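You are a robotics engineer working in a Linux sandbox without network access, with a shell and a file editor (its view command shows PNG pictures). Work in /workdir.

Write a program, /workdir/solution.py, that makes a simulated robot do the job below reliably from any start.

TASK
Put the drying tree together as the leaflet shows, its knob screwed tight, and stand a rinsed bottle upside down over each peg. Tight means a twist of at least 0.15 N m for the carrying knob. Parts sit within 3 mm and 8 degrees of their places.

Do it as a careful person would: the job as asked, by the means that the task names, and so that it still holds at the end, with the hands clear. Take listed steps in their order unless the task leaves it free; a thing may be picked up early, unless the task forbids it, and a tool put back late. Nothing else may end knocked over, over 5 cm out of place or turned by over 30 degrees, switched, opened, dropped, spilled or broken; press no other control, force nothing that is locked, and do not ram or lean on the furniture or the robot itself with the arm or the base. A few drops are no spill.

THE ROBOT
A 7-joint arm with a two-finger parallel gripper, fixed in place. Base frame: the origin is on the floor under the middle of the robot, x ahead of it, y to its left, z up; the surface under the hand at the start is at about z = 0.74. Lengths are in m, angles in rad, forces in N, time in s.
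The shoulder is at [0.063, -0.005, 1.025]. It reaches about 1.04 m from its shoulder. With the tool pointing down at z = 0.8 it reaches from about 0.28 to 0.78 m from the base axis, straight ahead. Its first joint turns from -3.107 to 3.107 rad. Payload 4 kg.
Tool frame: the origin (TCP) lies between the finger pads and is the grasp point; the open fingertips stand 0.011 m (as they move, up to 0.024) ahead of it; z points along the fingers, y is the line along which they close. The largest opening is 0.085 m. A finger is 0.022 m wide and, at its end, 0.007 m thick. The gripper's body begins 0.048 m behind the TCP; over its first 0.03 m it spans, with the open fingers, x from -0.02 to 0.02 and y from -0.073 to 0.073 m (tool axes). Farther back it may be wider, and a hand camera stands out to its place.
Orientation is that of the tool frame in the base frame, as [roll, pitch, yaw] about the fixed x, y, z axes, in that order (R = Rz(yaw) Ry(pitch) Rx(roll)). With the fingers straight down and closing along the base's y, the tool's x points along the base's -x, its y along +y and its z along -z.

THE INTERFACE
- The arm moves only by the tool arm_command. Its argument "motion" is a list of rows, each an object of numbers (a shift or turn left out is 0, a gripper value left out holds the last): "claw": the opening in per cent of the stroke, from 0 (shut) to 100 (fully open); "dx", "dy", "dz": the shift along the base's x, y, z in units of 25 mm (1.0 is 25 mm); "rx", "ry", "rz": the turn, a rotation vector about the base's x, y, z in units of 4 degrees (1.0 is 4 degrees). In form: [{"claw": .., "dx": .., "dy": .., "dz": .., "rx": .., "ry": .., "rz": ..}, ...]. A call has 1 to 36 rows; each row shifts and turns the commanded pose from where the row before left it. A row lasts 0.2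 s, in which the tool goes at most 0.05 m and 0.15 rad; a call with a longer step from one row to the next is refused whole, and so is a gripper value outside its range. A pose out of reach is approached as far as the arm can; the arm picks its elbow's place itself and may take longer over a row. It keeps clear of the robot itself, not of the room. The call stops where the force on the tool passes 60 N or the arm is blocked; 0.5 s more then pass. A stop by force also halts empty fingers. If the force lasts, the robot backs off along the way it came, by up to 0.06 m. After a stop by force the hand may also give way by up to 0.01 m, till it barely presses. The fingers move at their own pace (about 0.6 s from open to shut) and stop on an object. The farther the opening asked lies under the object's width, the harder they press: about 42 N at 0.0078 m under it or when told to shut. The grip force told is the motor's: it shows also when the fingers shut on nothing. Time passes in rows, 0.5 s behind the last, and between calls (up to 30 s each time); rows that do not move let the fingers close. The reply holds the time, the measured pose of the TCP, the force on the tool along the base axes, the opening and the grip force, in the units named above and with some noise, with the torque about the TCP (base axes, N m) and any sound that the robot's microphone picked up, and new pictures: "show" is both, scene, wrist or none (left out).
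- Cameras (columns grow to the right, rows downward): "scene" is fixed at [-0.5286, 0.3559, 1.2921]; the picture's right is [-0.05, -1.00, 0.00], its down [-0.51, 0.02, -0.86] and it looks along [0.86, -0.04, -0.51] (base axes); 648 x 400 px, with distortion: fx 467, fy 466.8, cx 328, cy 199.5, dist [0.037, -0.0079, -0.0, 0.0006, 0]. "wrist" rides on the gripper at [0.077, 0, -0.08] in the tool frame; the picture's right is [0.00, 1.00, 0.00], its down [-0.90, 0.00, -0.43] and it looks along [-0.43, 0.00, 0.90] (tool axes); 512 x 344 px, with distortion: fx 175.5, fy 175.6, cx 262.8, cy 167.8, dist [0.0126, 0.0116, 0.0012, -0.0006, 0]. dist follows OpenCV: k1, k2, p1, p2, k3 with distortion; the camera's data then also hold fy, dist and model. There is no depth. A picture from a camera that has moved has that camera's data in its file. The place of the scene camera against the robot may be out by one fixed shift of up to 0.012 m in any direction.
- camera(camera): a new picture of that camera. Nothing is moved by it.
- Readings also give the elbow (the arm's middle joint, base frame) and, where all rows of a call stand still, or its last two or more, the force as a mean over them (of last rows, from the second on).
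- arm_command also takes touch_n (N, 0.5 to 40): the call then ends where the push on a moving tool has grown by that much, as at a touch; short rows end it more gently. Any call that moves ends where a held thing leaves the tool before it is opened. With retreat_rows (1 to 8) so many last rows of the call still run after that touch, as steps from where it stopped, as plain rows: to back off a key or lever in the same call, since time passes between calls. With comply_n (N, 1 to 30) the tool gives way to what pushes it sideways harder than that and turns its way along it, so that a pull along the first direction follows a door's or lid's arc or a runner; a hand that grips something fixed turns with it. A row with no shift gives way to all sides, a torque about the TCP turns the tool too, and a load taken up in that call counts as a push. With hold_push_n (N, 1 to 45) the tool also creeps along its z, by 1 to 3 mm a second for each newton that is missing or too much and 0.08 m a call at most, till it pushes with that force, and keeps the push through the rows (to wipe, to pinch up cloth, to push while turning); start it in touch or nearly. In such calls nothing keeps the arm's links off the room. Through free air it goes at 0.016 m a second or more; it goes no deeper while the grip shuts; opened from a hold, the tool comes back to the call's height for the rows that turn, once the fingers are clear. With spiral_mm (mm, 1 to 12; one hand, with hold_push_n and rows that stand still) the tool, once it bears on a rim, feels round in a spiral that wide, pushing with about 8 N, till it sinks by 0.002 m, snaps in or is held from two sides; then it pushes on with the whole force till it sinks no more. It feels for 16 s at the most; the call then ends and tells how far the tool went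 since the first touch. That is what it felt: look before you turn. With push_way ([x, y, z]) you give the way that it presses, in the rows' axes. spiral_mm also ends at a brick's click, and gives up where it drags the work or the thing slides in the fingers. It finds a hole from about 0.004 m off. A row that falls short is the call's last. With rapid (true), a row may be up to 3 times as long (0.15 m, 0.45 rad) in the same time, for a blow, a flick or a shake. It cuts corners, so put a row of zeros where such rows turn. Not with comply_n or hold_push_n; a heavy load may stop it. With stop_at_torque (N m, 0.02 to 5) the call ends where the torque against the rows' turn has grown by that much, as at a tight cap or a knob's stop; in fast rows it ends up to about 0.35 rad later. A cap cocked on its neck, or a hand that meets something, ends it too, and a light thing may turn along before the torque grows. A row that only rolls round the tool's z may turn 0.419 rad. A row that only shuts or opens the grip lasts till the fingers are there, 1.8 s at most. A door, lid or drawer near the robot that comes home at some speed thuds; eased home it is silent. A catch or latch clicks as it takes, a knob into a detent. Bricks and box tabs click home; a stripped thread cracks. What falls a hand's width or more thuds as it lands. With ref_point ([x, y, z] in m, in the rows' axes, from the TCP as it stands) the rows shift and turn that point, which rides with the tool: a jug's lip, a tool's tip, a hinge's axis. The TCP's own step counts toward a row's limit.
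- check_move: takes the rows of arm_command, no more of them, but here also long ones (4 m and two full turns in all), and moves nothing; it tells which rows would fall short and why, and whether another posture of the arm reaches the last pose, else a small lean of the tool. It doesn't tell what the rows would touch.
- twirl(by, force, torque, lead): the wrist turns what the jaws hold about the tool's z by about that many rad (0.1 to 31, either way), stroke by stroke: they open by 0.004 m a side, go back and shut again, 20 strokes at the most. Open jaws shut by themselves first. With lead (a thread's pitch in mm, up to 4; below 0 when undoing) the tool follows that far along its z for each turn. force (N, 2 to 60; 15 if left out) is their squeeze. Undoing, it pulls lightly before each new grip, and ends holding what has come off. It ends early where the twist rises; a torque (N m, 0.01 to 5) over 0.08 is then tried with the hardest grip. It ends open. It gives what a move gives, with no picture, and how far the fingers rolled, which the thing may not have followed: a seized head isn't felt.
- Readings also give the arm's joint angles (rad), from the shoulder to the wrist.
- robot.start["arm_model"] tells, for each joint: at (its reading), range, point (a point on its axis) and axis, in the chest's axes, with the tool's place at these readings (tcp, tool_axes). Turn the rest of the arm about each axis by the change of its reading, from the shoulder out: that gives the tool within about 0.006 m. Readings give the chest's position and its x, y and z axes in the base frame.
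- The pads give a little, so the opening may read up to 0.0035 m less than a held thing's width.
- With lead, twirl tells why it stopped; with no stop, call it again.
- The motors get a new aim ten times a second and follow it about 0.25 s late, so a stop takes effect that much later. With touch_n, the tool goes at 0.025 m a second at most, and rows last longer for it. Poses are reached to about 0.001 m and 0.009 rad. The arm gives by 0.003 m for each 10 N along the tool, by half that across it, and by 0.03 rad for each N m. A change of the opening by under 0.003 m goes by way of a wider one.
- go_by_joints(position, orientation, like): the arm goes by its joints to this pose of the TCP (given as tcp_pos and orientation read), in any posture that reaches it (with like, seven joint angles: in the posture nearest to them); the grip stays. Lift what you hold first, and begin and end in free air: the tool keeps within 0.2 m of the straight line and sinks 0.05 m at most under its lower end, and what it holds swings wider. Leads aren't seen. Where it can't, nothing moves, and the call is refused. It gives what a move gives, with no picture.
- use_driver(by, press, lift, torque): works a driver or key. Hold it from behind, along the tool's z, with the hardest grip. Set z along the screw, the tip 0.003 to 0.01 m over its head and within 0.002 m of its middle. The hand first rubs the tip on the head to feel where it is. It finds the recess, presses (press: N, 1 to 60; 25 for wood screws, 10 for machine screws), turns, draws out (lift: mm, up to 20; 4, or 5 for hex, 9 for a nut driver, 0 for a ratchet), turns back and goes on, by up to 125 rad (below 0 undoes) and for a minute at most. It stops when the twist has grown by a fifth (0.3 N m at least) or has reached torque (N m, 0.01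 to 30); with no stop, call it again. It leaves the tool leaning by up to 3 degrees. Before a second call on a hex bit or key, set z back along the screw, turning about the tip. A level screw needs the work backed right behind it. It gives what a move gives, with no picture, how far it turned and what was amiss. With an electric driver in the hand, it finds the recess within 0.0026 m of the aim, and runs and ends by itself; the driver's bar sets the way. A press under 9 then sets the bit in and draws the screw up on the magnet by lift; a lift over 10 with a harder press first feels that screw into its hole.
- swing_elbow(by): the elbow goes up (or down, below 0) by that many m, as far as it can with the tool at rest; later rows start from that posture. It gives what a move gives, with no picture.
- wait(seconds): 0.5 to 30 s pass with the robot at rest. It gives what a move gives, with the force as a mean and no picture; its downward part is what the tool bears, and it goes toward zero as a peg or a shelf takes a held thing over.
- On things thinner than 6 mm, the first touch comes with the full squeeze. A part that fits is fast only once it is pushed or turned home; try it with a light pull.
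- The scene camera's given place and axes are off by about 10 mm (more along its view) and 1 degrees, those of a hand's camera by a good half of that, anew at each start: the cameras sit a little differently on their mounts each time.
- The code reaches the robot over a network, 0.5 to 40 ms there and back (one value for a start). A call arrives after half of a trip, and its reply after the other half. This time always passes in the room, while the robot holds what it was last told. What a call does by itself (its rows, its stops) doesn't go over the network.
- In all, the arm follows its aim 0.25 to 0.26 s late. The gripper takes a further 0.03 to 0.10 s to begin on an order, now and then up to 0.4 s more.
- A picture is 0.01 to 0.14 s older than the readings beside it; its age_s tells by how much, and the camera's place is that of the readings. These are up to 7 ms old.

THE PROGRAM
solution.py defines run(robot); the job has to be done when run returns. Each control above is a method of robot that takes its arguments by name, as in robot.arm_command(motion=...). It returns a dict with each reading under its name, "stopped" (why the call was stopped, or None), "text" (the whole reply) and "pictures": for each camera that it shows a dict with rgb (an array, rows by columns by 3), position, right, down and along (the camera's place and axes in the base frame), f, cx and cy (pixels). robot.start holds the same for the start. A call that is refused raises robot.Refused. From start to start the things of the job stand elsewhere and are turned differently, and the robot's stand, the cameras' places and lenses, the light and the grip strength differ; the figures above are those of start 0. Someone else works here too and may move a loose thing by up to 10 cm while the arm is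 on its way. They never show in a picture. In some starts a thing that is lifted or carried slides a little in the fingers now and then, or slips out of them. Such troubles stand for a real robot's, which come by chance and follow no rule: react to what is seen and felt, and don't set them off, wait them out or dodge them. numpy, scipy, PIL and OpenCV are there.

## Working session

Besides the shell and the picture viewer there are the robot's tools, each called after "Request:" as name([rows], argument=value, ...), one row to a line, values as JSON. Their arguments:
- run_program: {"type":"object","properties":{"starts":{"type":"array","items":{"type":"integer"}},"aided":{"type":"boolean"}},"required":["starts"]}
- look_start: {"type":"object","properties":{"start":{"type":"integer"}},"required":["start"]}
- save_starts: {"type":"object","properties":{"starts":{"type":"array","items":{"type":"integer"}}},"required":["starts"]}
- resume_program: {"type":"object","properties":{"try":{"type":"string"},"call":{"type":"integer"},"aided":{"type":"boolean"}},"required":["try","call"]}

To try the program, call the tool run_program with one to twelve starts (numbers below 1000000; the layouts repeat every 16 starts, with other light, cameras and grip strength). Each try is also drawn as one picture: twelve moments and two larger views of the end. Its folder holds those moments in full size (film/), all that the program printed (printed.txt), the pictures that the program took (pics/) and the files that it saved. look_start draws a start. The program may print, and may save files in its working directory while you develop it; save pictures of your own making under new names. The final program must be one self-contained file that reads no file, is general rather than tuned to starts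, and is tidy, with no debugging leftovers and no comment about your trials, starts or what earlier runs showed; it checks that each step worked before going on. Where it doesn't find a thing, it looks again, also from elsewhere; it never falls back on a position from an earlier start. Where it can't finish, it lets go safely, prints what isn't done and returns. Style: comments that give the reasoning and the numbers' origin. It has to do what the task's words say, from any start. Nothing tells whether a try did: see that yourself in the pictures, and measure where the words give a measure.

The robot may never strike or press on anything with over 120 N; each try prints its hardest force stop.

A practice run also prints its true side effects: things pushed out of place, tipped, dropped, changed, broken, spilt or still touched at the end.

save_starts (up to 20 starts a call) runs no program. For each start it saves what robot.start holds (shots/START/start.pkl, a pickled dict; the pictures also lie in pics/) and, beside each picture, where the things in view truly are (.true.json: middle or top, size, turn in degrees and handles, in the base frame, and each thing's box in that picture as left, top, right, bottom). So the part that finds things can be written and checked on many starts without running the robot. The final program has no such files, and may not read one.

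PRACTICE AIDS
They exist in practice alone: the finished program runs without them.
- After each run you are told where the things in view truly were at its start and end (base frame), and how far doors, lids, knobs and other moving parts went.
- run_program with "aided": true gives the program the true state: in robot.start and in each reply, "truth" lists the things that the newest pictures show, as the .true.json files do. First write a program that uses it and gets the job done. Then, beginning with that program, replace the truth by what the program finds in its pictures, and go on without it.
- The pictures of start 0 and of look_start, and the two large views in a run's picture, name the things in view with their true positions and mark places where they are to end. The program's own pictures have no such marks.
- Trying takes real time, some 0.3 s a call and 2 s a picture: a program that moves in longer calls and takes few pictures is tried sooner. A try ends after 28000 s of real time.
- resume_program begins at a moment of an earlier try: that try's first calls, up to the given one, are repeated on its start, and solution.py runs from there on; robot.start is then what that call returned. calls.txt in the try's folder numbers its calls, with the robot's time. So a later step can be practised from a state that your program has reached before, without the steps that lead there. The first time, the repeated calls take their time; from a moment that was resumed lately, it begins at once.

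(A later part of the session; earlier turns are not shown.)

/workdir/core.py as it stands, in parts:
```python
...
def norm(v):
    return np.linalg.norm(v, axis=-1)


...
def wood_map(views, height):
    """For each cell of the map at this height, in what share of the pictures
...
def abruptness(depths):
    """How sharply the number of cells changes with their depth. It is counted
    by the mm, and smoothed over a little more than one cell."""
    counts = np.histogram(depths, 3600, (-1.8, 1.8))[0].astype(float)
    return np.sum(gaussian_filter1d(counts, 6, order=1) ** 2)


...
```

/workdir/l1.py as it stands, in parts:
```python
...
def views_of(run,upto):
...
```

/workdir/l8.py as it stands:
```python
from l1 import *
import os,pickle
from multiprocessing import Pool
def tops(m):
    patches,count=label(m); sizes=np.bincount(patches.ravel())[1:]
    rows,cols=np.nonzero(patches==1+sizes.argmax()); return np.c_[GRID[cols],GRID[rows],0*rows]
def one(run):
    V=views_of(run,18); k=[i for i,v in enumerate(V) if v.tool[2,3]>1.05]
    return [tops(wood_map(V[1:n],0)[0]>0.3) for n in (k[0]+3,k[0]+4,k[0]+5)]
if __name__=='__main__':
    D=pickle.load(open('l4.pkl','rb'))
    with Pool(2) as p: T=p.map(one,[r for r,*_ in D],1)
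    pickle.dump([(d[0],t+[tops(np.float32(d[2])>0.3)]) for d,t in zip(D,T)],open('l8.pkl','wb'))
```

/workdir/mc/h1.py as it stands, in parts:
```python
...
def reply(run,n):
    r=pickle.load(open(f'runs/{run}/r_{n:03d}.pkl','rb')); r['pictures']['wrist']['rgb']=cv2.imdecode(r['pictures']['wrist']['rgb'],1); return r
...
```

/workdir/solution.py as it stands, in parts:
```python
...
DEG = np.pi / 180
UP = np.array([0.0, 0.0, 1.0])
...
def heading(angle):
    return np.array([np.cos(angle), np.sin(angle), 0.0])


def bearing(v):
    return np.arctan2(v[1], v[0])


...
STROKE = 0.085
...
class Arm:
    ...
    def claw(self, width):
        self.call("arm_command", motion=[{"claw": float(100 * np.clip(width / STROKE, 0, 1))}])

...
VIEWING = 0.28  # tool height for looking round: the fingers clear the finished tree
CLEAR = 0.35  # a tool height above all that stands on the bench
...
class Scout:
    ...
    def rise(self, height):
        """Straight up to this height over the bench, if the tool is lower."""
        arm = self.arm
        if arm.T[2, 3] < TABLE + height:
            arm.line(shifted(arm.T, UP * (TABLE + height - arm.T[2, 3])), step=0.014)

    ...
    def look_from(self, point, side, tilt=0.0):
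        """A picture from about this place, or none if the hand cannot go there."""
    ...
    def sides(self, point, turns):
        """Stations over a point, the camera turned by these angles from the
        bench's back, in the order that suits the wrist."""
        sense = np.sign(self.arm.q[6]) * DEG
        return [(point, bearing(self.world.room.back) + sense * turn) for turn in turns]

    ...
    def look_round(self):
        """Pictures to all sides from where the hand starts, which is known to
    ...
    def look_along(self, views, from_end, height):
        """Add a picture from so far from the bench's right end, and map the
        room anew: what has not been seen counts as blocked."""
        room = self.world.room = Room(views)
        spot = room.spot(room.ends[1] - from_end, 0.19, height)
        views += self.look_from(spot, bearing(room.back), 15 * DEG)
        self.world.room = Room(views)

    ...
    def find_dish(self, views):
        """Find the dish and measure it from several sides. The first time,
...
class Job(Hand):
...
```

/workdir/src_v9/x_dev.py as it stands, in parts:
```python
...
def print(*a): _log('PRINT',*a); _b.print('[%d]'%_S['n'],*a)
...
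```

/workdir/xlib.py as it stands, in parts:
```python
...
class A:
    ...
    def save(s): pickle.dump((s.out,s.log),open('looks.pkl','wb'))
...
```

View /workdir/v_s1.png

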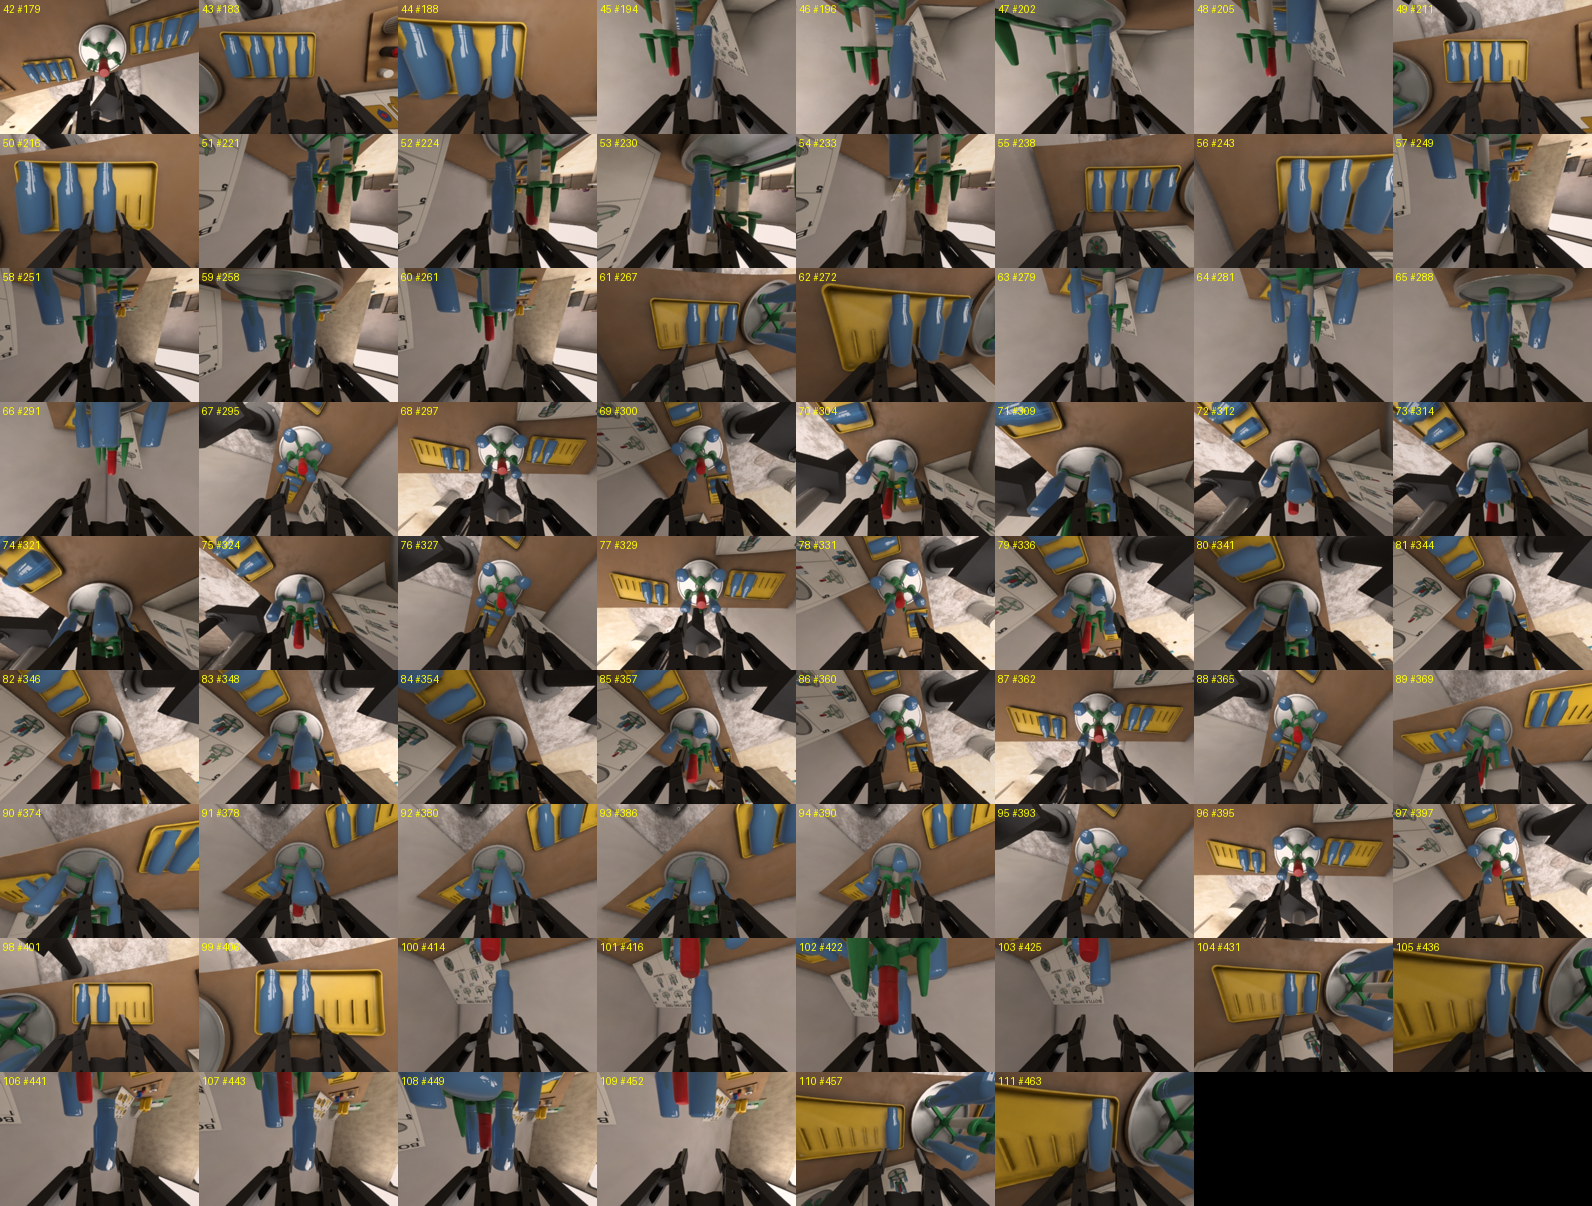

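View /workdir/v_s2.png

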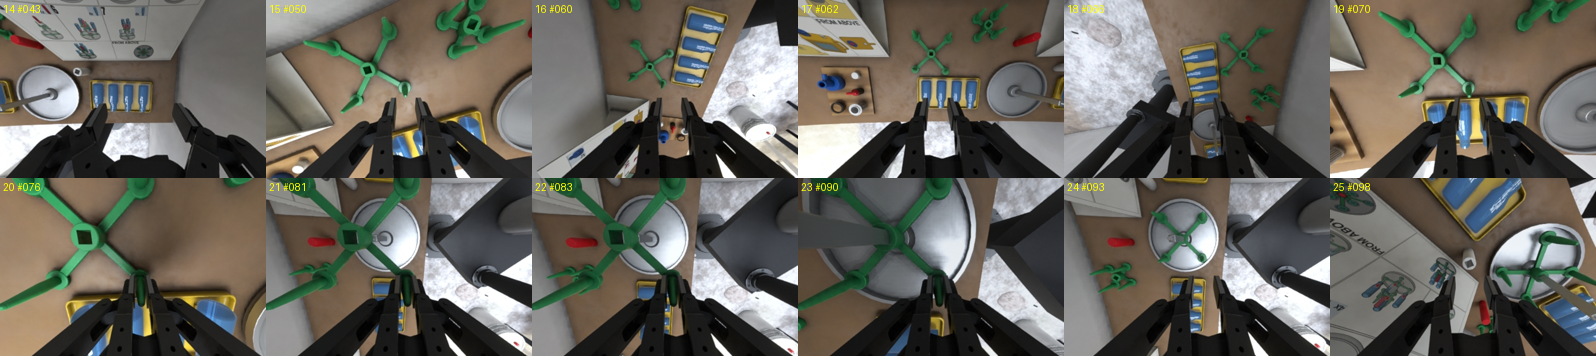

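```bash
cd /workdir && cat > m34.py <<'EOF'
import numpy as np,io,contextlib,sys
A={}
for f in sys.argv[1:]:
    g={}
    with contextlib.redirect_stdout(io.StringIO()): exec(open(f).read(),g)
    A.update(g['D'])
pegs,w=g['pegs'],g['w']
out={k:[] for k in ('lo own','lo nom','up own','up nom')}; tu=[]
for s,(d,L,S,M,K,lo,up) in A.items():
    tu.append((w(L[2]-d[2]),w(M[2]-d[2])))
    for k,c,R,a0,B in (('lo own',L,86,45,lo),('lo nom',d,86,45,lo),('up own',M,44,0,up),('up nom',d,44,0,up)):
        P=pegs(c,c[2],R,a0)
        for b in B:
            p=P[np.linalg.norm(P-b,axis=1).argmin()]; r=(p-c[:2])/R; e=b-p; out[k].append((e@r,e[1]*r[0]-e[0]*r[1]))
for k,v in out.items():
    v=np.array(v); R=86 if 'lo' in k else 44; rv=np.array([2/12,2/12+(R*np.pi/180)**2/12])
    print(k,len(v),'mean radial/tangential',v.mean(0).round(2),'sd without rounding',np.sqrt(np.maximum(v.var(0)-rv,0)).round(2))
print('star turns to the post: mean',np.mean(tu,0).round(2),'sd without rounding',np.sqrt(np.var(tu,0)-2/12).round(2))
EOF
python3 m34.py m32.py m33.py; cat src/x_dev.py | head -80
```

```text
lo own 93 mean radial/tangential [-0.42  0.08] sd without rounding [0.82 0.77]
lo nom 93 mean radial/tangential [-0.44  0.81] sd without rounding [0.96 1.41]
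up own 96 mean radial/tangential [-0.18 -0.08] sd without rounding [0.7  0.84]
up nom 96 mean radial/tangential [-0.18  0.07] sd without rounding [0.77 0.98]
star turns to the post: mean [0.5  0.21] sd without rounding [0.71 0.58]

# ---------------- development only ----------------
import pickle as _pk, time as _tm, builtins as _b, os as _os, traceback as _tb
def wrapped(angle, period=2 * np.pi):
    return (angle + period / 2) % period - period / 2
np.set_printoptions(precision=1,suppress=True,linewidth=200)
_LOG=open('log.txt','w'); _S={'n':0,'t0':_tm.time(),'truth':[],'job':None,'aim':None}
_NAMES={'drip dish':DISH,'large peg star':LARGE_STAR,'small peg star':SMALL_STAR,'spacer sleeve':SLEEVE,'carrying knob':KNOB,'rinsed bottle':BOTTLE}
_MID={'drip dish':.081,'large peg star':.031,'small peg star':.031,'spacer sleeve':.035,'carrying knob':.034,'bottle':.0554}
def _log(*a): _b.print(*a,file=_LOG,flush=True)
def print(*a): _log('PRINT',*a); _b.print('[%d]'%_S['n'],*a)
_KEYS={'stopped','text','clock','tcp_pos','orientation','wrist_force','wrist_torque','gripper_width','grasp_force','joint angles','elbow','chest position','chest axes','pictures','truth',"joints allow a turn about the tool's z of",'mean force'}
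_call=Arm.call
def _c(self,name,**k):
    T0=self.T; _S['n']+=1; aim,_S['aim']=_S['aim'],None
    try: r=_call(self,name,**k)
    except Trouble as e: _log('  %d'%_S['n'],'REFUSED',name,e,np.round(self.q,2).tolist(),'->',np.round(k.get('like',0),2).tolist()); raise
    if 'truth' in r: _S['truth']=r['truth']
    m=k.get('motion',[{}])
    if 'show' in k: _pk.dump({a:b for a,b in r.items() if a!='pictures'}|{'pictures':{'wrist':r['pictures']['wrist']|{'rgb':cv2.imencode('.png',r['pictures']['wrist']['rgb'])[1]}}},open('r_%03d.pkl'%_S['n'],'wb'))
    _log('  %d'%_S['n'],'%.0fs'%r['clock'],name[:5],'claw%.0f'%m[0]['claw'] if 'claw' in m[0] else '','pic' if 'show' in k else '','touch' if 'touch_n' in k else '','d',difference(T0,self.T)[:3]*1e3,
         *(['res',difference(aim,self.T)*[1e3,1e3,1e3,57,57,57]] if aim is not None else []),*(['q',np.round(self.q,2).tolist()] if name[0]=='g' else []),'z%.1f'%((self.T[2,3]-TABLE)*1e3),'F',r.get('mean force',r['wrist_force']),'w%.1f'%(r['gripper_width']*1e3),(r['stopped'] or '')[:110],*[f'{a}:{str(r[a])[:120]}' for a in r if a not in _KEYS])
    return r
Arm.call=_c
def _err(t):
    c=apply(t.T,UP*_MID[t.shape.name]); L=[u for u in _S['truth'] if _NAMES.get(u['name']) is t.shape]
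    if not L: return t.shape.name[:6]+' -'
    u=min(L,key=lambda u:norm(c-u['centre']))
    return '%s %s lean %.1f/%s%s'%(t.shape.name[:6],(c-u['centre'])*1e3,lean(t.T)/DEG,u['tilt'],' yaw %.1f'%(wrapped(bearing(t.T[:3,0])-u['yaw']*DEG,np.pi/2)/DEG) if t.shape.turns else '')
def _wrap(cls,name,after=None,before=None):
    f=getattr(cls,name,None)
    if f is None: return
    def g(self,*a,**k):
        if before: before(self,*a,**k)
        try: return f(self,*a,**k)
        finally:
            if after:
                try: after(self,*a,**k)
                except Exception: _log(_tb.format_exc())
    setattr(cls,name,g)
def _state(self,tag):
    _pk.dump(dict(n=_S['n'],mount=self.eye.mount,gains=self.eye.gains,things=[(t.shape.name,t.T,t.place is not None,t is self.world.held) for t in self.things],hold=self.world.hold,first=self.first_hold,seeming=self.seeming_hold,score=self.first_score,room=self.world.room.__dict__ if tag!='held' else None,q=self.arm.q),open('st_%03d_%s.pkl'%(_S['n'],tag),'wb'))
def _off(t): return ('off',(t.middle()-Thing(t.shape,t.place.seats()[0]).middle())*1e3) if t.place else ()
def _a_track(self,t,V,*a,**k): _log('  TRACK',_err(t),*['%d/%.2f'%v.match(t,self.things) for v in V],*_off(t)); _state(self,'track')
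def _b_held(self,v): _S['hold']=self.world.hold; _S['first']=self.first_hold; _state(self,'held')
def _a_held(self,v):
    t=self.world.held
    if t: _log('  HELD',_err(t),'%d/%.2f'%v.match(t,self.things),'cl %.2f/%.2f'%(v.closeness(t,self.things),self.first_score),'change',difference(_S['hold'],self.world.hold)*[1e3,1e3,1e3,57,57,57],'SLID' if self.first_hold is not _S['first'] else '')
def _a_tree(self,v,*a): _log('  TREE',*[_err(t)+' %d/%.2f'%v.match(t,self.things) for t in self.tree() if t.shape.paint in('green','grey')])
_wrap(Arm,'line',None,lambda s,T,*a,**k:_S.update(aim=T))
_wrap(Arm,'can_reach',None,lambda s,T:_S.update(n=_S['n']+1))
_wrap(Job,'track',_a_track); _wrap(Job,'settle',lambda s,t,V:len(V)==1 and _log('  SETTLE',_err(t),'%d/%.2f'%s.match(t,V))); _wrap(Job,'see_held',_a_held,_b_held); _wrap(Job,'see_tree',_a_tree)
_wrap(Job,'survey',lambda s:_log('SURVEY missing',[m.name for m in s.missing()],difference(np.eye(4),s.eye.mount)*1e3))
_wrap(Job,'search',lambda s,*a,**k:(_log('SEARCH missing',[m.name for m in s.missing()]),_state(s,'search')))
_wrap(Job,'find_dish',lambda s,*a,**k:_log('DISH',_err(s.dish) if s.dish else None))
_wrap(Job,'pick',None,lambda s,*a:_state(s,'pick'))
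_wrap(Job,'take',None,lambda s,t,*a:_log('TAKE',t.shape.name,t.middle()*1e3,'lean %.0f'%(lean(t.T)/DEG),'real %.0fs'%(_tm.time()-_S['t0'])))
_wrap(Job,'put',None,lambda s,p:_log('PUT at',p.point*1e3,'slant %.0f camz %.2f'%(180-lean(s.world.hold)/DEG,s.world.hold[0,2])))
_wrap(Job,'take',lambda s,*a:s.world.held and _log('  SEEMING',difference(s.first_hold,s.seeming_hold)*[1e3,1e3,1e3,57,57,57],'%.2f'%s.first_score))
_wrap(Job,'set_down',None,lambda s,*a:_log('SET DOWN',len(a)))
_wrap(Job,'shift',None,lambda s,sh:_log('SHIFT',sh.name))
_wrap(Job,'recover',None,lambda s,*a:_log('RECOVER',s.unsure_near*1e3))
_wrap(Job,'tighten',None,lambda s,*a:_log('TIGHTEN'))
_wrap(Job,'finish',None,lambda s,*a:_log('FINISH'))
_wrap(Job,'report',None,lambda s,*a:_b.print('real %.0fs, sim %.0fs, %d calls'%(_tm.time()-_S['t0'],s.arm.reply['clock'],_S['n'])))
```

```bash
cd /workdir && cp solution.py final_v9.py && cat build.py && cat > src/x_exp.py <<'EOF'

import pickle as _pk
def run(robot):
    job=Job(robot); arm=job.arm; saved=[]
    look=job.look
    def _look():
        v=look(); r=arm.reply
        saved.append((tag[0],{a:b for a,b in r.items() if a!='pictures'}|{'pictures':{'wrist':r['pictures']['wrist']|{'rgb':cv2.imencode('.png',r['pictures']['wrist']['rgb'])[1]}}}))
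        return v
    job.look=_look; tag=['survey']
    arm.claw(STROKE)
    views=job.look_round()
    for fe in (0.55,0.25): job.look_along(views,fe,CLEAR)
    tag[0]='circle'
    job.find_dish(views)
    place=job.dish.T[:3,3]
    state=dict(mount=job.eye.mount,gains=job.eye.gains,dish=job.dish.T)
    for off in (0.0,0.03):
        tag[0]='close%.0f'%(off*1e3)
        for point,side in job.sides(place+UP*0.125,(101,34,-34,-101)):
            job.look_from(point-(0.077-off)*heading(side),side)
    _pk.dump((state,saved),open('exp.pkl','wb'))
    job.rise(VIEWING)
    print([t for t,_ in saved].count('close0'),[t for t,_ in saved].count('close30'),round(bearing(state['dish'][:3,0])/DEG,2),arm.reply['clock'])
EOF
python3 build.py x_exp.py; tail -5 solution.py
```

```text
import glob,sys
s=''.join(open(f).read() for f in sorted(glob.glob('/workdir/src/[0-8]*.py')))
s=s.rstrip('\n')+'\n'
open('/workdir/core.py','w').write(s)
if len(sys.argv)>1:
    open('/workdir/solution.py','w').write(s+(open('/workdir/src/'+sys.argv[1]).read() if sys.argv[1]!='final' else ''))
        for point,side in job.sides(place+UP*0.125,(101,34,-34,-101)):
            job.look_from(point-(0.077-off)*heading(side),side)
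    _pk.dump((state,saved),open('exp.pkl','wb'))
    job.rise(VIEWING)
    print([t for t,_ in saved].count('close0'),[t for t,_ in saved].count('close30'),round(bearing(state['dish'][:3,0])/DEG,2),arm.reply['clock'])
```

Request:
run_program(starts=[0,1,2,3,4,5,6,7,8,9,13,15], aided=true)

```text
start 0: the program ran to its end; ended at 108 s after 48 calls; force stops 0; side effects: none; picture: runs/034_start0/film.png
truly, at the start (base frame, m): drip dish middle [0.311, 0.361, 0.821], turned -45.0 degrees; large peg star middle [0.203, 0.646, 0.771], turned -65.0 degrees; spacer sleeve middle [0.593, 0.169, 0.775], turned 123.0 degrees; small peg star middle [0.437, 0.526, 0.771], turned -61.0 degrees; rinsed bottle middle [-0.031, 0.601, 0.764], turned -46.0 degrees; rinsed bottle middle [0.011, 0.558, 0.764], turned -46.0 degrees; rinsed bottle middle [0.052, 0.515, 0.764], turned -46.0 degrees; rinsed bottle middle [0.094, 0.472, 0.764], turned -46.0 degrees; rinsed bottle middle [0.408, 0.157, 0.764], turned -36.0 degrees; rinsed bottle middle [0.457, 0.122, 0.764], turned -36.0 degrees; rinsed bottle middle [0.505, 0.086, 0.764], turned -36.0 degrees; rinsed bottle middle [0.553, 0.05, 0.764], turned -36.0 degrees; carrying knob middle [0.527, 0.267, 0.774], turned -148.0 degrees; drying tree leaflet middle [0.669, 0.308, 0.873], turned -45.0 degrees; bottle tray middle [0.481, 0.104, 0.747], turned -36.0 degrees
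truly, at the end (base frame, m): drip dish middle [0.311, 0.361, 0.821], turned -45.0 degrees; large peg star middle [0.203, 0.646, 0.771], turned -65.0 degrees; spacer sleeve middle [0.593, 0.169, 0.775], turned 123.0 degrees; small peg star middle [0.437, 0.526, 0.771], turned -61.0 degrees; rinsed bottle middle [-0.031, 0.601, 0.764], turned -46.0 degrees; rinsed bottle middle [0.011, 0.558, 0.764], turned -46.0 degrees; rinsed bottle middle [0.052, 0.515, 0.764], turned -46.0 degrees; rinsed bottle middle [0.094, 0.472, 0.764], turned -46.0 degrees; rinsed bottle middle [0.408, 0.157, 0.764], turned -36.0 degrees; rinsed bottle middle [0.457, 0.122, 0.764], turned -36.0 degrees; rinsed bottle middle [0.505, 0.086, 0.764], turned -36.0 degrees; rinsed bottle middle [0.553, 0.05, 0.764], turned -36.0 degrees; carrying knob middle [0.527, 0.267, 0.774], turned -148.0 degrees; bottle tray middle [0.031, 0.537, 0.747], turned -46.0 degrees; drying tree leaflet middle [0.669, 0.308, 0.873], turned -45.0 degrees
4 4 44.81 107.9

start 1: the program ran to its end; ended at 109 s after 48 calls; force stops 0; side effects: none; picture: runs/034_start1/film.png
truly, at the start (base frame, m): drip dish middle [0.443, 0.279, 0.821], turned -51.0 degrees; large peg star middle [0.283, 0.683, 0.771], turned -132.0 degrees; spacer sleeve middle [0.67, 0.18, 0.775], turned 142.0 degrees; small peg star middle [0.429, 0.576, 0.771], turned -131.0 degrees; rinsed bottle middle [0.128, 0.565, 0.764], turned -44.0 degrees; rinsed bottle middle [0.171, 0.524, 0.764], turned -44.0 degrees; rinsed bottle middle [0.215, 0.483, 0.764], turned -44.0 degrees; rinsed bottle middle [0.258, 0.441, 0.764], turned -44.0 degrees; rinsed bottle middle [0.55, 0.101, 0.764], turned -44.0 degrees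; rinsed bottle middle [0.593, 0.059, 0.764], turned -44.0 degrees; rinsed bottle middle [0.636, 0.017, 0.764], turned -44.0 degrees; rinsed bottle middle [0.679, -0.025, 0.764], turned -44.0 degrees; carrying knob middle [0.756, 0.052, 0.774], turned 53.0 degrees; bottle tray middle [0.193, 0.503, 0.747], turned -44.0 degrees
truly, at the end (base frame, m): drip dish middle [0.443, 0.279, 0.821], turned -51.0 degrees; large peg star middle [0.283, 0.683, 0.771], turned -132.0 degrees; spacer sleeve middle [0.67, 0.18, 0.775], turned 142.0 degrees; small peg star middle [0.429, 0.576, 0.771], turned -131.0 degrees; rinsed bottle middle [0.128, 0.565, 0.764], turned -44.0 degrees; rinsed bottle middle [0.171, 0.524, 0.764], turned -44.0 degrees; rinsed bottle middle [0.215, 0.483, 0.764], turned -44.0 degrees; rinsed bottle middle [0.258, 0.441, 0.764], turned -44.0 degrees; rinsed bottle middle [0.55, 0.101, 0.764], turned -44.0 degrees; rinsed bottle middle [0.593, 0.059, 0.764], turned -44.0 degrees; rinsed bottle middle [0.636, 0.017, 0.764], turned -44.0 degrees; rinsed bottle middle [0.679, -0.025, 0.764], turned -44.0 degrees; carrying knob middle [0.756, 0.052, 0.774], turned 53.0 degrees; bottle tray middle [0.193, 0.503, 0.747], turned -44.0 degrees; bottle tray middle [0.614, 0.038, 0.747], turned -44.0 degrees; drying tree leaflet middle [0.81, 0.237, 0.873], turned -45.0 degrees
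4 4 38.6 108.5

start 2: the program ran to its end; ended at 118 s after 52 calls; force stops 0; side effects: none; picture: runs/034_start2/film.png
truly, at the start (base frame, m): drip dish middle [0.402, 0.081, 0.821], turned 174.0 degrees; large peg star middle [0.577, 0.461, 0.771], turned 156.0 degrees; spacer sleeve middle [0.581, 0.059, 0.775], turned -7.0 degrees; small peg star middle [0.619, 0.241, 0.771], turned 162.0 degrees; rinsed bottle middle [0.371, 0.469, 0.764], turned -87.0 degrees; rinsed bottle middle [0.375, 0.409, 0.764], turned -87.0 degrees; rinsed bottle middle [0.377, 0.349, 0.764], turned -87.0 degrees; rinsed bottle middle [0.38, 0.289, 0.764], turned -87.0 degrees; rinsed bottle middle [0.376, -0.157, 0.764], turned -72.0 degrees; rinsed bottle middle [0.394, -0.214, 0.764], turned -72.0 degrees; rinsed bottle middle [0.413, -0.271, 0.764], turned -72.0 degrees; rinsed bottle middle [0.431, -0.328, 0.764], turned -72.0 degrees; carrying knob middle [0.678, 0.12, 0.774], turned 165.0 degrees; drying tree leaflet middle [0.641, -0.205, 0.873], turned -90.0 degrees; bottle tray middle [0.404, -0.243, 0.747], turned -72.0 degrees
truly, at the end (base frame, m): drip dish middle [0.402, 0.081, 0.821], turned 174.0 degrees; large peg star middle [0.577, 0.461, 0.771], turned 156.0 degrees; spacer sleeve middle [0.581, 0.059, 0.775], turned -7.0 degrees; small peg star middle [0.619, 0.241, 0.771], turned 162.0 degrees; rinsed bottle middle [0.371, 0.469, 0.764], turned -87.0 degrees; rinsed bottle middle [0.375, 0.409, 0.764], turned -87.0 degrees; rinsed bottle middle [0.377, 0.349, 0.764], turned -87.0 degrees; rinsed bottle middle [0.38, 0.289, 0.764], turned -87.0 degrees; rinsed bottle middle [0.376, -0.157, 0.764], turned -72.0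 degrees; rinsed bottle middle [0.394, -0.214, 0.764], turned -72.0 degrees; rinsed bottle middle [0.413, -0.271, 0.764], turned -72.0 degrees; rinsed bottle middle [0.431, -0.328, 0.764], turned -72.0 degrees; carrying knob middle [0.678, 0.12, 0.774], turned 165.0 degrees; bottle tray middle [0.376, 0.379, 0.747], turned -87.0 degrees; drying tree leaflet middle [0.641, -0.205, 0.873], turned -90.0 degrees
4 4 -6.3 118.1

start 3: the program ran to its end; ended at 107 s after 49 calls; force stops 0; side effects: none; picture: runs/034_start3/film.png
truly, at the start (base frame, m): drip dish middle [0.302, 0.338, 0.821], turned -44.0 degrees; large peg star middle [0.225, 0.753, 0.771], turned 129.0 degrees; spacer sleeve middle [0.475, 0.295, 0.775], turned -66.0 degrees; small peg star middle [0.377, 0.608, 0.771], turned -82.0 degrees; rinsed bottle middle [0.042, 0.59, 0.764], turned -46.0 degrees; rinsed bottle middle [0.084, 0.547, 0.764], turned -46.0 degrees; rinsed bottle middle [0.125, 0.503, 0.764], turned -46.0 degrees; rinsed bottle middle [0.167, 0.46, 0.764], turned -46.0 degrees; rinsed bottle middle [0.434, 0.193, 0.764], turned -47.0 degrees; rinsed bottle middle [0.474, 0.149, 0.764], turned -47.0 degrees; rinsed bottle middle [0.515, 0.105, 0.764], turned -47.0 degrees; rinsed bottle middle [0.556, 0.061, 0.764], turned -47.0 degrees; carrying knob middle [0.425, 0.48, 0.774], turned -155.0 degrees; bottle tray middle [0.495, 0.127, 0.747], turned -47.0 degrees; bottle tray middle [0.104, 0.525, 0.747], turned -46.0 degrees; drying tree leaflet middle [0.659, 0.308, 0.873], turned -45.0 degrees
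truly, at the end (base frame, m): drip dish middle [0.302, 0.338, 0.821], turned -44.0 degrees; large peg star middle [0.225, 0.753, 0.771], turned 129.0 degrees; spacer sleeve middle [0.475, 0.295, 0.775], turned -66.0 degrees; small peg star middle [0.377, 0.608, 0.771], turned -82.0 degrees; rinsed bottle middle [0.042, 0.59, 0.764], turned -46.0 degrees; rinsed bottle middle [0.084, 0.547, 0.764], turned -46.0 degrees; rinsed bottle middle [0.125, 0.503, 0.764], turned -46.0 degrees; rinsed bottle middle [0.167, 0.46, 0.764], turned -46.0 degrees; rinsed bottle middle [0.434, 0.193, 0.764], turned -47.0 degrees; rinsed bottle middle [0.474, 0.149, 0.764], turned -47.0 degrees; rinsed bottle middle [0.515, 0.105, 0.764], turned -47.0 degrees; rinsed bottle middle [0.556, 0.061, 0.764], turned -47.0 degrees; carrying knob middle [0.425, 0.48, 0.774], turned -155.0 degrees; bottle tray middle [0.104, 0.525, 0.747], turned -46.0 degrees; drying tree leaflet middle [0.659, 0.308, 0.873], turned -45.0 degrees; bottle tray middle [0.495, 0.127, 0.747], turned -47.0 degrees
4 4 -44.24 107.4

start 4: the program crashed; ended at 15 s after 9 calls; force stops 0; side effects: none; picture: runs/034_start4/film.png
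truly, at the start (base frame, m): drip dish middle [0.4, 0.373, 0.821], turned -45.0 degrees; large peg star middle [0.289, 0.784, 0.771], turned -26.0 degrees; spacer sleeve middle [0.54, 0.507, 0.775], turned 125.0 degrees; small peg star middle [0.485, 0.629, 0.771], turned -2.0 degrees; rinsed bottle middle [0.114, 0.638, 0.764], turned -55.0 degrees; rinsed bottle middle [0.148, 0.589, 0.764], turned -55.0 degrees; rinsed bottle middle [0.183, 0.539, 0.764], turned -55.0 degrees; rinsed bottle middle [0.217, 0.49, 0.764], turned -55.0 degrees; rinsed bottle middle [0.528, 0.254, 0.764], turned -49.0 degrees; rinsed bottle middle [0.567, 0.208, 0.764], turned -49.0 degrees; rinsed bottle middle [0.607, 0.163, 0.764], turned -49.0 degrees; rinsed bottle middle [0.646, 0.117, 0.764], turned -49.0 degrees; carrying knob middle [0.744, 0.1, 0.774], turned -139.0 degrees; bottle tray middle [0.166, 0.564, 0.747], turned -55.0 degrees
truly, at the end (base frame, m): drip dish middle [0.4, 0.373, 0.821], turned -45.0 degrees; large peg star middle [0.289, 0.784, 0.771], turned -26.0 degrees; spacer sleeve middle [0.54, 0.507, 0.775], turned 125.0 degrees; small peg star middle [0.485, 0.629, 0.771], turned -2.0 degrees; rinsed bottle middle [0.114, 0.638, 0.764], turned -55.0 degrees; rinsed bottle middle [0.148, 0.589, 0.764], turned -55.0 degrees; rinsed bottle middle [0.183, 0.539, 0.764], turned -55.0 degrees; rinsed bottle middle [0.217, 0.49, 0.764], turned -55.0 degrees; rinsed bottle middle [0.528, 0.254, 0.764], turned -49.0 degrees; rinsed bottle middle [0.567, 0.208, 0.764], turned -49.0 degrees; rinsed bottle middle [0.607, 0.163, 0.764], turned -49.0 degrees; rinsed bottle middle [0.646, 0.117, 0.764], turned -49.0 degrees; carrying knob middle [0.744, 0.1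, 0.774], turned -139.0 degrees; bottle tray middle [0.166, 0.564, 0.747], turned -55.0 degrees
Traceback (most recent call last):
  File "solution.py", line 2081, in run
    for fe in (0.55,0.25): job.look_along(views,fe,CLEAR)
                           ~~~~~~~~~~~~~~^^^^^^^^^^^^^^^^
  File "solution.py", line 1260, in look_along
    room = self.world.room = Room(views)
                             ~~~~^^^^^^^
  File "solution.py", line 721, in __init__
    raise Trouble("the bench does not stand out from the walls and the floor")
<run_path>.Trouble: the bench does not stand out from the walls and the floor

start 5: the program ran to its end; ended at 111 s after 50 calls; force stops 0; side effects: none; picture: runs/034_start5/film.png
truly, at the start (base frame, m): drip dish middle [0.416, -0.015, 0.821], turned -92.0 degrees; large peg star middle [0.586, 0.366, 0.771], turned -93.0 degrees; spacer sleeve middle [0.605, -0.012, 0.775], turned -25.0 degrees; small peg star middle [0.652, 0.191, 0.771], turned 86.0 degrees; rinsed bottle middle [0.385, 0.401, 0.764], turned -100.0 degrees; rinsed bottle middle [0.375, 0.341, 0.764], turned -100.0 degrees; rinsed bottle middle [0.365, 0.282, 0.764], turned -100.0 degrees; rinsed bottle middle [0.355, 0.223, 0.764], turned -100.0 degrees; rinsed bottle middle [0.386, -0.19, 0.764], turned -88.0 degrees; rinsed bottle middle [0.389, -0.25, 0.764], turned -88.0 degrees; rinsed bottle middle [0.391, -0.31, 0.764], turned -88.0 degrees; rinsed bottle middle [0.393, -0.37, 0.764], turned -88.0 degrees; carrying knob middle [0.505, -0.25, 0.774], turned -80.0 degrees; bottle tray middle [0.37, 0.312, 0.747], turned -100.0 degrees; strainer cup middle [0.345, 0.605, 0.771], turned -90.0 degrees; tap spigot middle [0.41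, 0.605, 0.774], turned -90.0 degrees
truly, at the end (base frame, m): drip dish middle [0.416, -0.015, 0.821], turned -92.0 degrees; large peg star middle [0.586, 0.366, 0.771], turned -93.0 degrees; spacer sleeve middle [0.605, -0.012, 0.775], turned -25.0 degrees; small peg star middle [0.652, 0.191, 0.771], turned 86.0 degrees; rinsed bottle middle [0.385, 0.401, 0.764], turned -100.0 degrees; rinsed bottle middle [0.375, 0.341, 0.764], turned -100.0 degrees; rinsed bottle middle [0.365, 0.282, 0.764], turned -100.0 degrees; rinsed bottle middle [0.355, 0.223, 0.764], turned -100.0 degrees; rinsed bottle middle [0.386, -0.19, 0.764], turned -88.0 degrees; rinsed bottle middle [0.389, -0.25, 0.764], turned -88.0 degrees; rinsed bottle middle [0.391, -0.31, 0.764], turned -88.0 degrees; rinsed bottle middle [0.393, -0.37, 0.764], turned -88.0 degrees; carrying knob middle [0.505, -0.25, 0.774], turned -80.0 degrees; bottle tray middle [0.37, 0.312, 0.747], turned -100.0 degrees; bottle tray middle [0.39, -0.28, 0.747], turned -88.0 degrees; drying tree leaflet middle [0.645, -0.305, 0.873], turned -90.0 degrees
4 4 -0.63 111.4

start 6: the program ran to its end; ended at 108 s after 48 calls; force stops 0; side effects: none; picture: runs/034_start6/film.png
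truly, at the start (base frame, m): drip dish middle [0.346, 0.467, 0.821], turned -45.0 degrees; large peg star middle [0.294, 0.777, 0.771], turned -96.0 degrees; spacer sleeve middle [0.504, 0.39, 0.775], turned 72.0 degrees; small peg star middle [0.468, 0.651, 0.771], turned -64.0 degrees; rinsed bottle middle [0.064, 0.708, 0.764], turned -58.0 degrees; rinsed bottle middle [0.095, 0.657, 0.764], turned -58.0 degrees; rinsed bottle middle [0.127, 0.606, 0.764], turned -58.0 degrees; rinsed bottle middle [0.158, 0.555, 0.764], turned -58.0 degrees; rinsed bottle middle [0.431, 0.29, 0.764], turned -44.0 degrees; rinsed bottle middle [0.474, 0.248, 0.764], turned -44.0 degrees; rinsed bottle middle [0.517, 0.207, 0.764], turned -44.0 degrees; rinsed bottle middle [0.56, 0.165, 0.764], turned -44.0 degrees; carrying knob middle [0.656, 0.088, 0.774], turned -161.0 degrees; bottle tray middle [0.495, 0.228, 0.747], turned -44.0 degrees; drying tree leaflet middle [0.704, 0.414, 0.873], turned -45.0 degrees
truly, at the end (base frame, m): drip dish middle [0.346, 0.467, 0.821], turned -45.0 degrees; large peg star middle [0.294, 0.777, 0.771], turned -96.0 degrees; spacer sleeve middle [0.504, 0.39, 0.775], turned 72.0 degrees; small peg star middle [0.468, 0.651, 0.771], turned -64.0 degrees; rinsed bottle middle [0.064, 0.708, 0.764], turned -58.0 degrees; rinsed bottle middle [0.095, 0.657, 0.764], turned -58.0 degrees; rinsed bottle middle [0.127, 0.606, 0.764], turned -58.0 degrees; rinsed bottle middle [0.158, 0.555, 0.764], turned -58.0 degrees; rinsed bottle middle [0.431, 0.29, 0.764], turned -44.0 degrees; rinsed bottle middle [0.474, 0.248, 0.764], turned -44.0 degrees; rinsed bottle middle [0.517, 0.207, 0.764], turned -44.0 degrees; rinsed bottle middle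 [0.56, 0.165, 0.764], turned -44.0 degrees; carrying knob middle [0.656, 0.088, 0.774], turned -161.0 degrees; bottle tray middle [0.111, 0.631, 0.747], turned -58.0 degrees; bottle tray middle [0.495, 0.228, 0.747], turned -44.0 degrees; drying tree leaflet middle [0.704, 0.414, 0.873], turned -45.0 degrees
4 4 -44.08 107.6

start 7: the program ran to its end; ended at 108 s after 48 calls; force stops 0; side effects: none; picture: runs/034_start7/film.png
truly, at the start (base frame, m): drip dish middle [0.453, 0.361, 0.821], turned -45.0 degrees; large peg star middle [0.283, 0.715, 0.771], turned -144.0 degrees; spacer sleeve middle [0.726, -0.032, 0.775], turned -101.0 degrees; small peg star middle [0.477, 0.59, 0.771], turned 22.0 degrees; rinsed bottle middle [0.109, 0.611, 0.764], turned -46.0 degrees; rinsed bottle middle [0.151, 0.568, 0.764], turned -46.0 degrees; rinsed bottle middle [0.192, 0.524, 0.764], turned -46.0 degrees; rinsed bottle middle [0.234, 0.481, 0.764], turned -46.0 degrees; rinsed bottle middle [0.522, 0.187, 0.764], turned -47.0 degrees; rinsed bottle middle [0.563, 0.143, 0.764], turned -47.0 degrees; rinsed bottle middle [0.603, 0.099, 0.764], turned -47.0 degrees; rinsed bottle middle [0.644, 0.055, 0.764], turned -47.0 degrees; carrying knob middle [0.7, 0.189, 0.774], turned -1.0 degrees; bottle tray middle [0.172, 0.546, 0.747], turned -46.0 degrees; strainer cup middle [-0.042, 0.742, 0.771], turned -45.0 degrees; tap spigot middle [0.004, 0.788, 0.774], turned -45.0 degrees
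truly, at the end (base frame, m): drip dish middle [0.453, 0.361, 0.821], turned -45.0 degrees; large peg star middle [0.283, 0.715, 0.771], turned -144.0 degrees; spacer sleeve middle [0.726, -0.032, 0.775], turned -101.0 degrees; small peg star middle [0.477, 0.59, 0.771], turned 22.0 degrees; rinsed bottle middle [0.109, 0.611, 0.764], turned -46.0 degrees; rinsed bottle middle [0.151, 0.568, 0.764], turned -46.0 degrees; rinsed bottle middle [0.192, 0.524, 0.764], turned -46.0 degrees; rinsed bottle middle [0.234, 0.481, 0.764], turned -46.0 degrees; rinsed bottle middle [0.522, 0.187, 0.764], turned -47.0 degrees; rinsed bottle middle [0.563, 0.143, 0.764], turned -47.0 degrees; rinsed bottle middle [0.603, 0.099, 0.764], turned -47.0 degrees; rinsed bottle middle [0.644, 0.055, 0.764], turned -47.0 degrees; carrying knob middle [0.7, 0.189, 0.774], turned -1.0 degrees; bottle tray middle [0.172, 0.546, 0.747], turned -46.0 degrees; bottle tray middle [0.583, 0.121, 0.747], turned -47.0 degrees; drying tree leaflet middle [0.802, 0.321, 0.873], turned -45.0 degrees
4 4 44.59 107.8

start 8: the program ran to its end; ended at 108 s after 48 calls; force stops 0; side effects: none; picture: runs/034_start8/film.png
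truly, at the start (base frame, m): drip dish middle [0.317, 0.395, 0.821], turned -44.0 degrees; large peg star middle [0.189, 0.76, 0.771], turned -44.0 degrees; spacer sleeve middle [0.489, 0.332, 0.775], turned 81.0 degrees; small peg star middle [0.335, 0.661, 0.771], turned -19.0 degrees; rinsed bottle middle [0.041, 0.633, 0.764], turned -49.0 degrees; rinsed bottle middle [0.08, 0.587, 0.764], turned -49.0 degrees; rinsed bottle middle [0.119, 0.542, 0.764], turned -49.0 degrees; rinsed bottle middle [0.158, 0.496, 0.764], turned -49.0 degrees; rinsed bottle middle [0.408, 0.235, 0.764], turned -45.0 degrees; rinsed bottle middle [0.451, 0.192, 0.764], turned -45.0 degrees; rinsed bottle middle [0.493, 0.15, 0.764], turned -45.0 degrees; rinsed bottle middle [0.536, 0.108, 0.764], turned -45.0 degrees; carrying knob middle [0.4, 0.526, 0.774], turned 133.0 degrees; bottle tray middle [0.472, 0.171, 0.747], turned -45.0 degrees; drying tree leaflet middle [0.703, 0.342, 0.873], turned -44.0 degrees; bottle tray middle [0.099, 0.565, 0.747], turned -49.0 degrees
truly, at the end (base frame, m): drip dish middle [0.317, 0.395, 0.821], turned -44.0 degrees; large peg star middle [0.189, 0.76, 0.771], turned -44.0 degrees; spacer sleeve middle [0.489, 0.332, 0.775], turned 81.0 degrees; small peg star middle [0.335, 0.661, 0.771], turned -19.0 degrees; rinsed bottle middle [0.041, 0.633, 0.764], turned -49.0 degrees; rinsed bottle middle [0.08, 0.587, 0.764], turned -49.0 degrees; rinsed bottle middle [0.119, 0.542, 0.764], turned -49.0 degrees; rinsed bottle middle [0.158, 0.496, 0.764], turned -49.0 degrees; rinsed bottle middle [0.408, 0.235, 0.764], turned -45.0 degrees; rinsed bottle middle [0.451, 0.192, 0.764], turned -45.0 degrees; rinsed bottle middle [0.493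, 0.15, 0.764], turned -45.0 degrees; rinsed bottle middle [0.536, 0.108, 0.764], turned -45.0 degrees; carrying knob middle [0.4, 0.526, 0.774], turned 133.0 degrees; bottle tray middle [0.099, 0.565, 0.747], turned -49.0 degrees; bottle tray middle [0.472, 0.171, 0.747], turned -45.0 degrees
4 4 45.99 108.0

start 9: the program ran to its end; ended at 110 s after 49 calls; force stops 0; side effects: none; picture: runs/034_start9/film.png
truly, at the start (base frame, m): drip dish middle [0.372, 0.28, 0.821], turned -44.0 degrees; large peg star middle [0.274, 0.641, 0.771], turned -147.0 degrees; spacer sleeve middle [0.53, 0.438, 0.775], turned -129.0 degrees; small peg star middle [0.447, 0.516, 0.771], turned -122.0 degrees; rinsed bottle middle [0.074, 0.543, 0.764], turned -44.0 degrees; rinsed bottle middle [0.117, 0.501, 0.764], turned -44.0 degrees; rinsed bottle middle [0.16, 0.46, 0.764], turned -44.0 degrees; rinsed bottle middle [0.203, 0.418, 0.764], turned -44.0 degrees; rinsed bottle middle [0.486, 0.092, 0.764], turned -38.0 degrees; rinsed bottle middle [0.533, 0.054, 0.764], turned -38.0 degrees; rinsed bottle middle [0.58, 0.017, 0.764], turned -38.0 degrees; rinsed bottle middle [0.627, -0.02, 0.764], turned -38.0 degrees; carrying knob middle [0.541, 0.217, 0.774], turned -52.0 degrees; bottle tray middle [0.557, 0.036, 0.747], turned -38.0 degrees; drying tree leaflet middle [0.739, 0.237, 0.873], turned -45.0 degrees
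truly, at the end (base frame, m): drip dish middle [0.372, 0.28, 0.821], turned -44.0 degrees; large peg star middle [0.274, 0.641, 0.771], turned -147.0 degrees; spacer sleeve middle [0.53, 0.438, 0.775], turned -129.0 degrees; small peg star middle [0.447, 0.516, 0.771], turned -122.0 degrees; rinsed bottle middle [0.074, 0.543, 0.764], turned -44.0 degrees; rinsed bottle middle [0.117, 0.501, 0.764], turned -44.0 degrees; rinsed bottle middle [0.16, 0.46, 0.764], turned -44.0 degrees; rinsed bottle middle [0.203, 0.418, 0.764], turned -44.0 degrees; rinsed bottle middle [0.486, 0.092, 0.764], turned -38.0 degrees; rinsed bottle middle [0.533, 0.054, 0.764], turned -38.0 degrees; rinsed bottle middle [0.58, 0.017, 0.764], turned -38.0 degrees; rinsed bottle middle [0.627, -0.02, 0.764], turned -38.0 degrees; carrying knob middle [0.541, 0.217, 0.774], turned -52.0 degrees; bottle tray middle [0.139, 0.481, 0.747], turned -44.0 degrees; drying tree leaflet middle [0.739, 0.237, 0.873], turned -45.0 degrees; bottle tray middle [0.557, 0.036, 0.747], turned -38.0 degrees
4 4 -43.97 109.9

start 13: the program ran to its end; ended at 113 s after 49 calls; force stops 0; side effects: none; picture: runs/034_start13/film.png
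truly, at the start (base frame, m): drip dish middle [0.398, -0.033, 0.821], turned -90.0 degrees; large peg star middle [0.583, 0.294, 0.771], turned -46.0 degrees; spacer sleeve middle [0.504, -0.185, 0.775], turned -172.0 degrees; small peg star middle [0.611, 0.038, 0.771], turned 13.0 degrees; rinsed bottle middle [0.347, 0.383, 0.764], turned -90.0 degrees; rinsed bottle middle [0.348, 0.323, 0.764], turned -90.0 degrees; rinsed bottle middle [0.348, 0.263, 0.764], turned -90.0 degrees; rinsed bottle middle [0.349, 0.203, 0.764], turned -90.0 degrees; rinsed bottle middle [0.368, -0.21, 0.764], turned -90.0 degrees; rinsed bottle middle [0.368, -0.27, 0.764], turned -90.0 degrees; rinsed bottle middle [0.368, -0.33, 0.764], turned -90.0 degrees; rinsed bottle middle [0.368, -0.39, 0.764], turned -90.0 degrees; carrying knob middle [0.488, -0.36, 0.774], turned 62.0 degrees; bottle tray middle [0.348, 0.293, 0.747], turned -90.0 degrees
truly, at the end (base frame, m): drip dish middle [0.398, -0.033, 0.821], turned -90.0 degrees; large peg star middle [0.583, 0.294, 0.771], turned -46.0 degrees; spacer sleeve middle [0.504, -0.185, 0.775], turned -172.0 degrees; small peg star middle [0.611, 0.038, 0.771], turned 13.0 degrees; rinsed bottle middle [0.347, 0.383, 0.764], turned -90.0 degrees; rinsed bottle middle [0.348, 0.323, 0.764], turned -90.0 degrees; rinsed bottle middle [0.348, 0.263, 0.764], turned -90.0 degrees; rinsed bottle middle [0.349, 0.203, 0.764], turned -90.0 degrees; rinsed bottle middle [0.368, -0.21, 0.764], turned -90.0 degrees; rinsed bottle middle [0.368, -0.27, 0.764], turned -90.0 degrees; rinsed bottle middle [0.368, -0.33, 0.764], turned -90.0 degrees; rinsed bottle middle [0.368, -0.39, 0.764], turned -90.0 degrees; carrying knob middle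 [0.488, -0.36, 0.774], turned 62.0 degrees; bottle tray middle [0.348, 0.293, 0.747], turned -90.0 degrees; drying tree leaflet middle [0.632, -0.282, 0.873], turned -90.0 degrees; bottle tray middle [0.368, -0.3, 0.747], turned -90.0 degrees
4 4 -0.87 112.6

start 15: the program ran to its end; ended at 110 s after 50 calls; force stops 0; side effects: none; picture: runs/034_start15/film.png
truly, at the start (base frame, m): drip dish middle [0.403, -0.131, 0.821], turned -86.0 degrees; large peg star middle [0.624, 0.261, 0.771], turned -76.0 degrees; spacer sleeve middle [0.488, -0.352, 0.775], turned 72.0 degrees; small peg star middle [0.625, 0.065, 0.771], turned -180.0 degrees; rinsed bottle middle [0.422, 0.249, 0.764], turned -88.0 degrees; rinsed bottle middle [0.424, 0.189, 0.764], turned -88.0 degrees; rinsed bottle middle [0.426, 0.129, 0.764], turned -88.0 degrees; rinsed bottle middle [0.428, 0.069, 0.764], turned -88.0 degrees; rinsed bottle middle [0.368, -0.31, 0.764], turned -90.0 degrees; rinsed bottle middle [0.368, -0.37, 0.764], turned -90.0 degrees; rinsed bottle middle [0.368, -0.43, 0.764], turned -90.0 degrees; rinsed bottle middle [0.368, -0.49, 0.764], turned -90.0 degrees; carrying knob middle [0.323, -0.593, 0.774], turned 170.0 degrees; bottle tray middle [0.368, -0.4, 0.747], turned -90.0 degrees; drying tree leaflet middle [0.641, -0.405, 0.873], turned -90.0 degrees
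truly, at the end (base frame, m): drip dish middle [0.403, -0.131, 0.821], turned -86.0 degrees; large peg star middle [0.624, 0.261, 0.771], turned -76.0 degrees; spacer sleeve middle [0.488, -0.352, 0.775], turned 72.0 degrees; small peg star middle [0.625, 0.065, 0.771], turned -180.0 degrees; rinsed bottle middle [0.422, 0.249, 0.764], turned -88.0 degrees; rinsed bottle middle [0.424, 0.189, 0.764], turned -88.0 degrees; rinsed bottle middle [0.426, 0.129, 0.764], turned -88.0 degrees; rinsed bottle middle [0.428, 0.069, 0.764], turned -88.0 degrees; rinsed bottle middle [0.368, -0.31, 0.764], turned -90.0 degrees; rinsed bottle middle [0.368, -0.37, 0.764], turned -90.0 degrees; rinsed bottle middle [0.368, -0.43, 0.764], turned -90.0 degrees; rinsed bottle middle [0.368, -0.49, 0.764], turned -90.0 degrees; bottle tray middle [0.425, 0.159, 0.747], turned -88.0 degrees; bottle tray middle [0.368, -0.4, 0.747], turned -90.0 degrees; drying tree leaflet middle [0.641, -0.405, 0.873], turned -90.0 degrees
4 4 5.06 109.5
```

```bash
cd /workdir && cat > l10.py <<'EOF'
from l8 import *
V=views_of('034_start4',99); print([(v.n,np.round(v.tool[:3,3],2)) for v in V])
V=V[1:]
w,seen=wood_map(V,0); top=tops(w>0.3)
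A=bearing(top.mean(0))+np.arange(-90,90,0.5)*DEG; s=np.array([abruptness(top@heading(a)) for a in A])
b=A[s.argmax()]; print('centroid bearing',bearing(top.mean(0))/DEG,'best',b/DEG,'ptp',np.ptp(top@heading(b)),'score at 45',s[abs(A-45*DEG).argmin()]/s.max(),'min ptp',min((np.ptp(top@heading(a)),a/DEG) for a in A))
im=np.uint8(np.dstack([w*255,(w>0.3)*160,seen*80]))[::-1]
t=[np.clip(v.rgb,0,255).astype(np.uint8) for v in V]
for m,v in zip(t,V): m[v.masks['wood']]//=np.uint8([1,2,2])
Image.fromarray(np.hstack([cv2.resize(im,(688,688),interpolation=cv2.INTER_NEAREST),np.vstack([np.hstack(t[:2]),np.hstack(t[2:4])])])).save('v_l1.png')
EOF
python3 l10.py
```

```text
[(0, array([0.08, 0.45, 1.07])), (2, array([0.08, 0.45, 1.07])), (6, array([0.24, 0.38, 1.09])), (8, array([0.24, 0.38, 1.09])), (11, array([0.24, 0.38, 1.09]))]
centroid bearing 66.13996893929924 best 46.13996893929924 ptp 0.7026415643104156 score at 45 0.876926530320534 min ptp (np.float64(0.639032729436018), np.float64(55.13996893929924))
```

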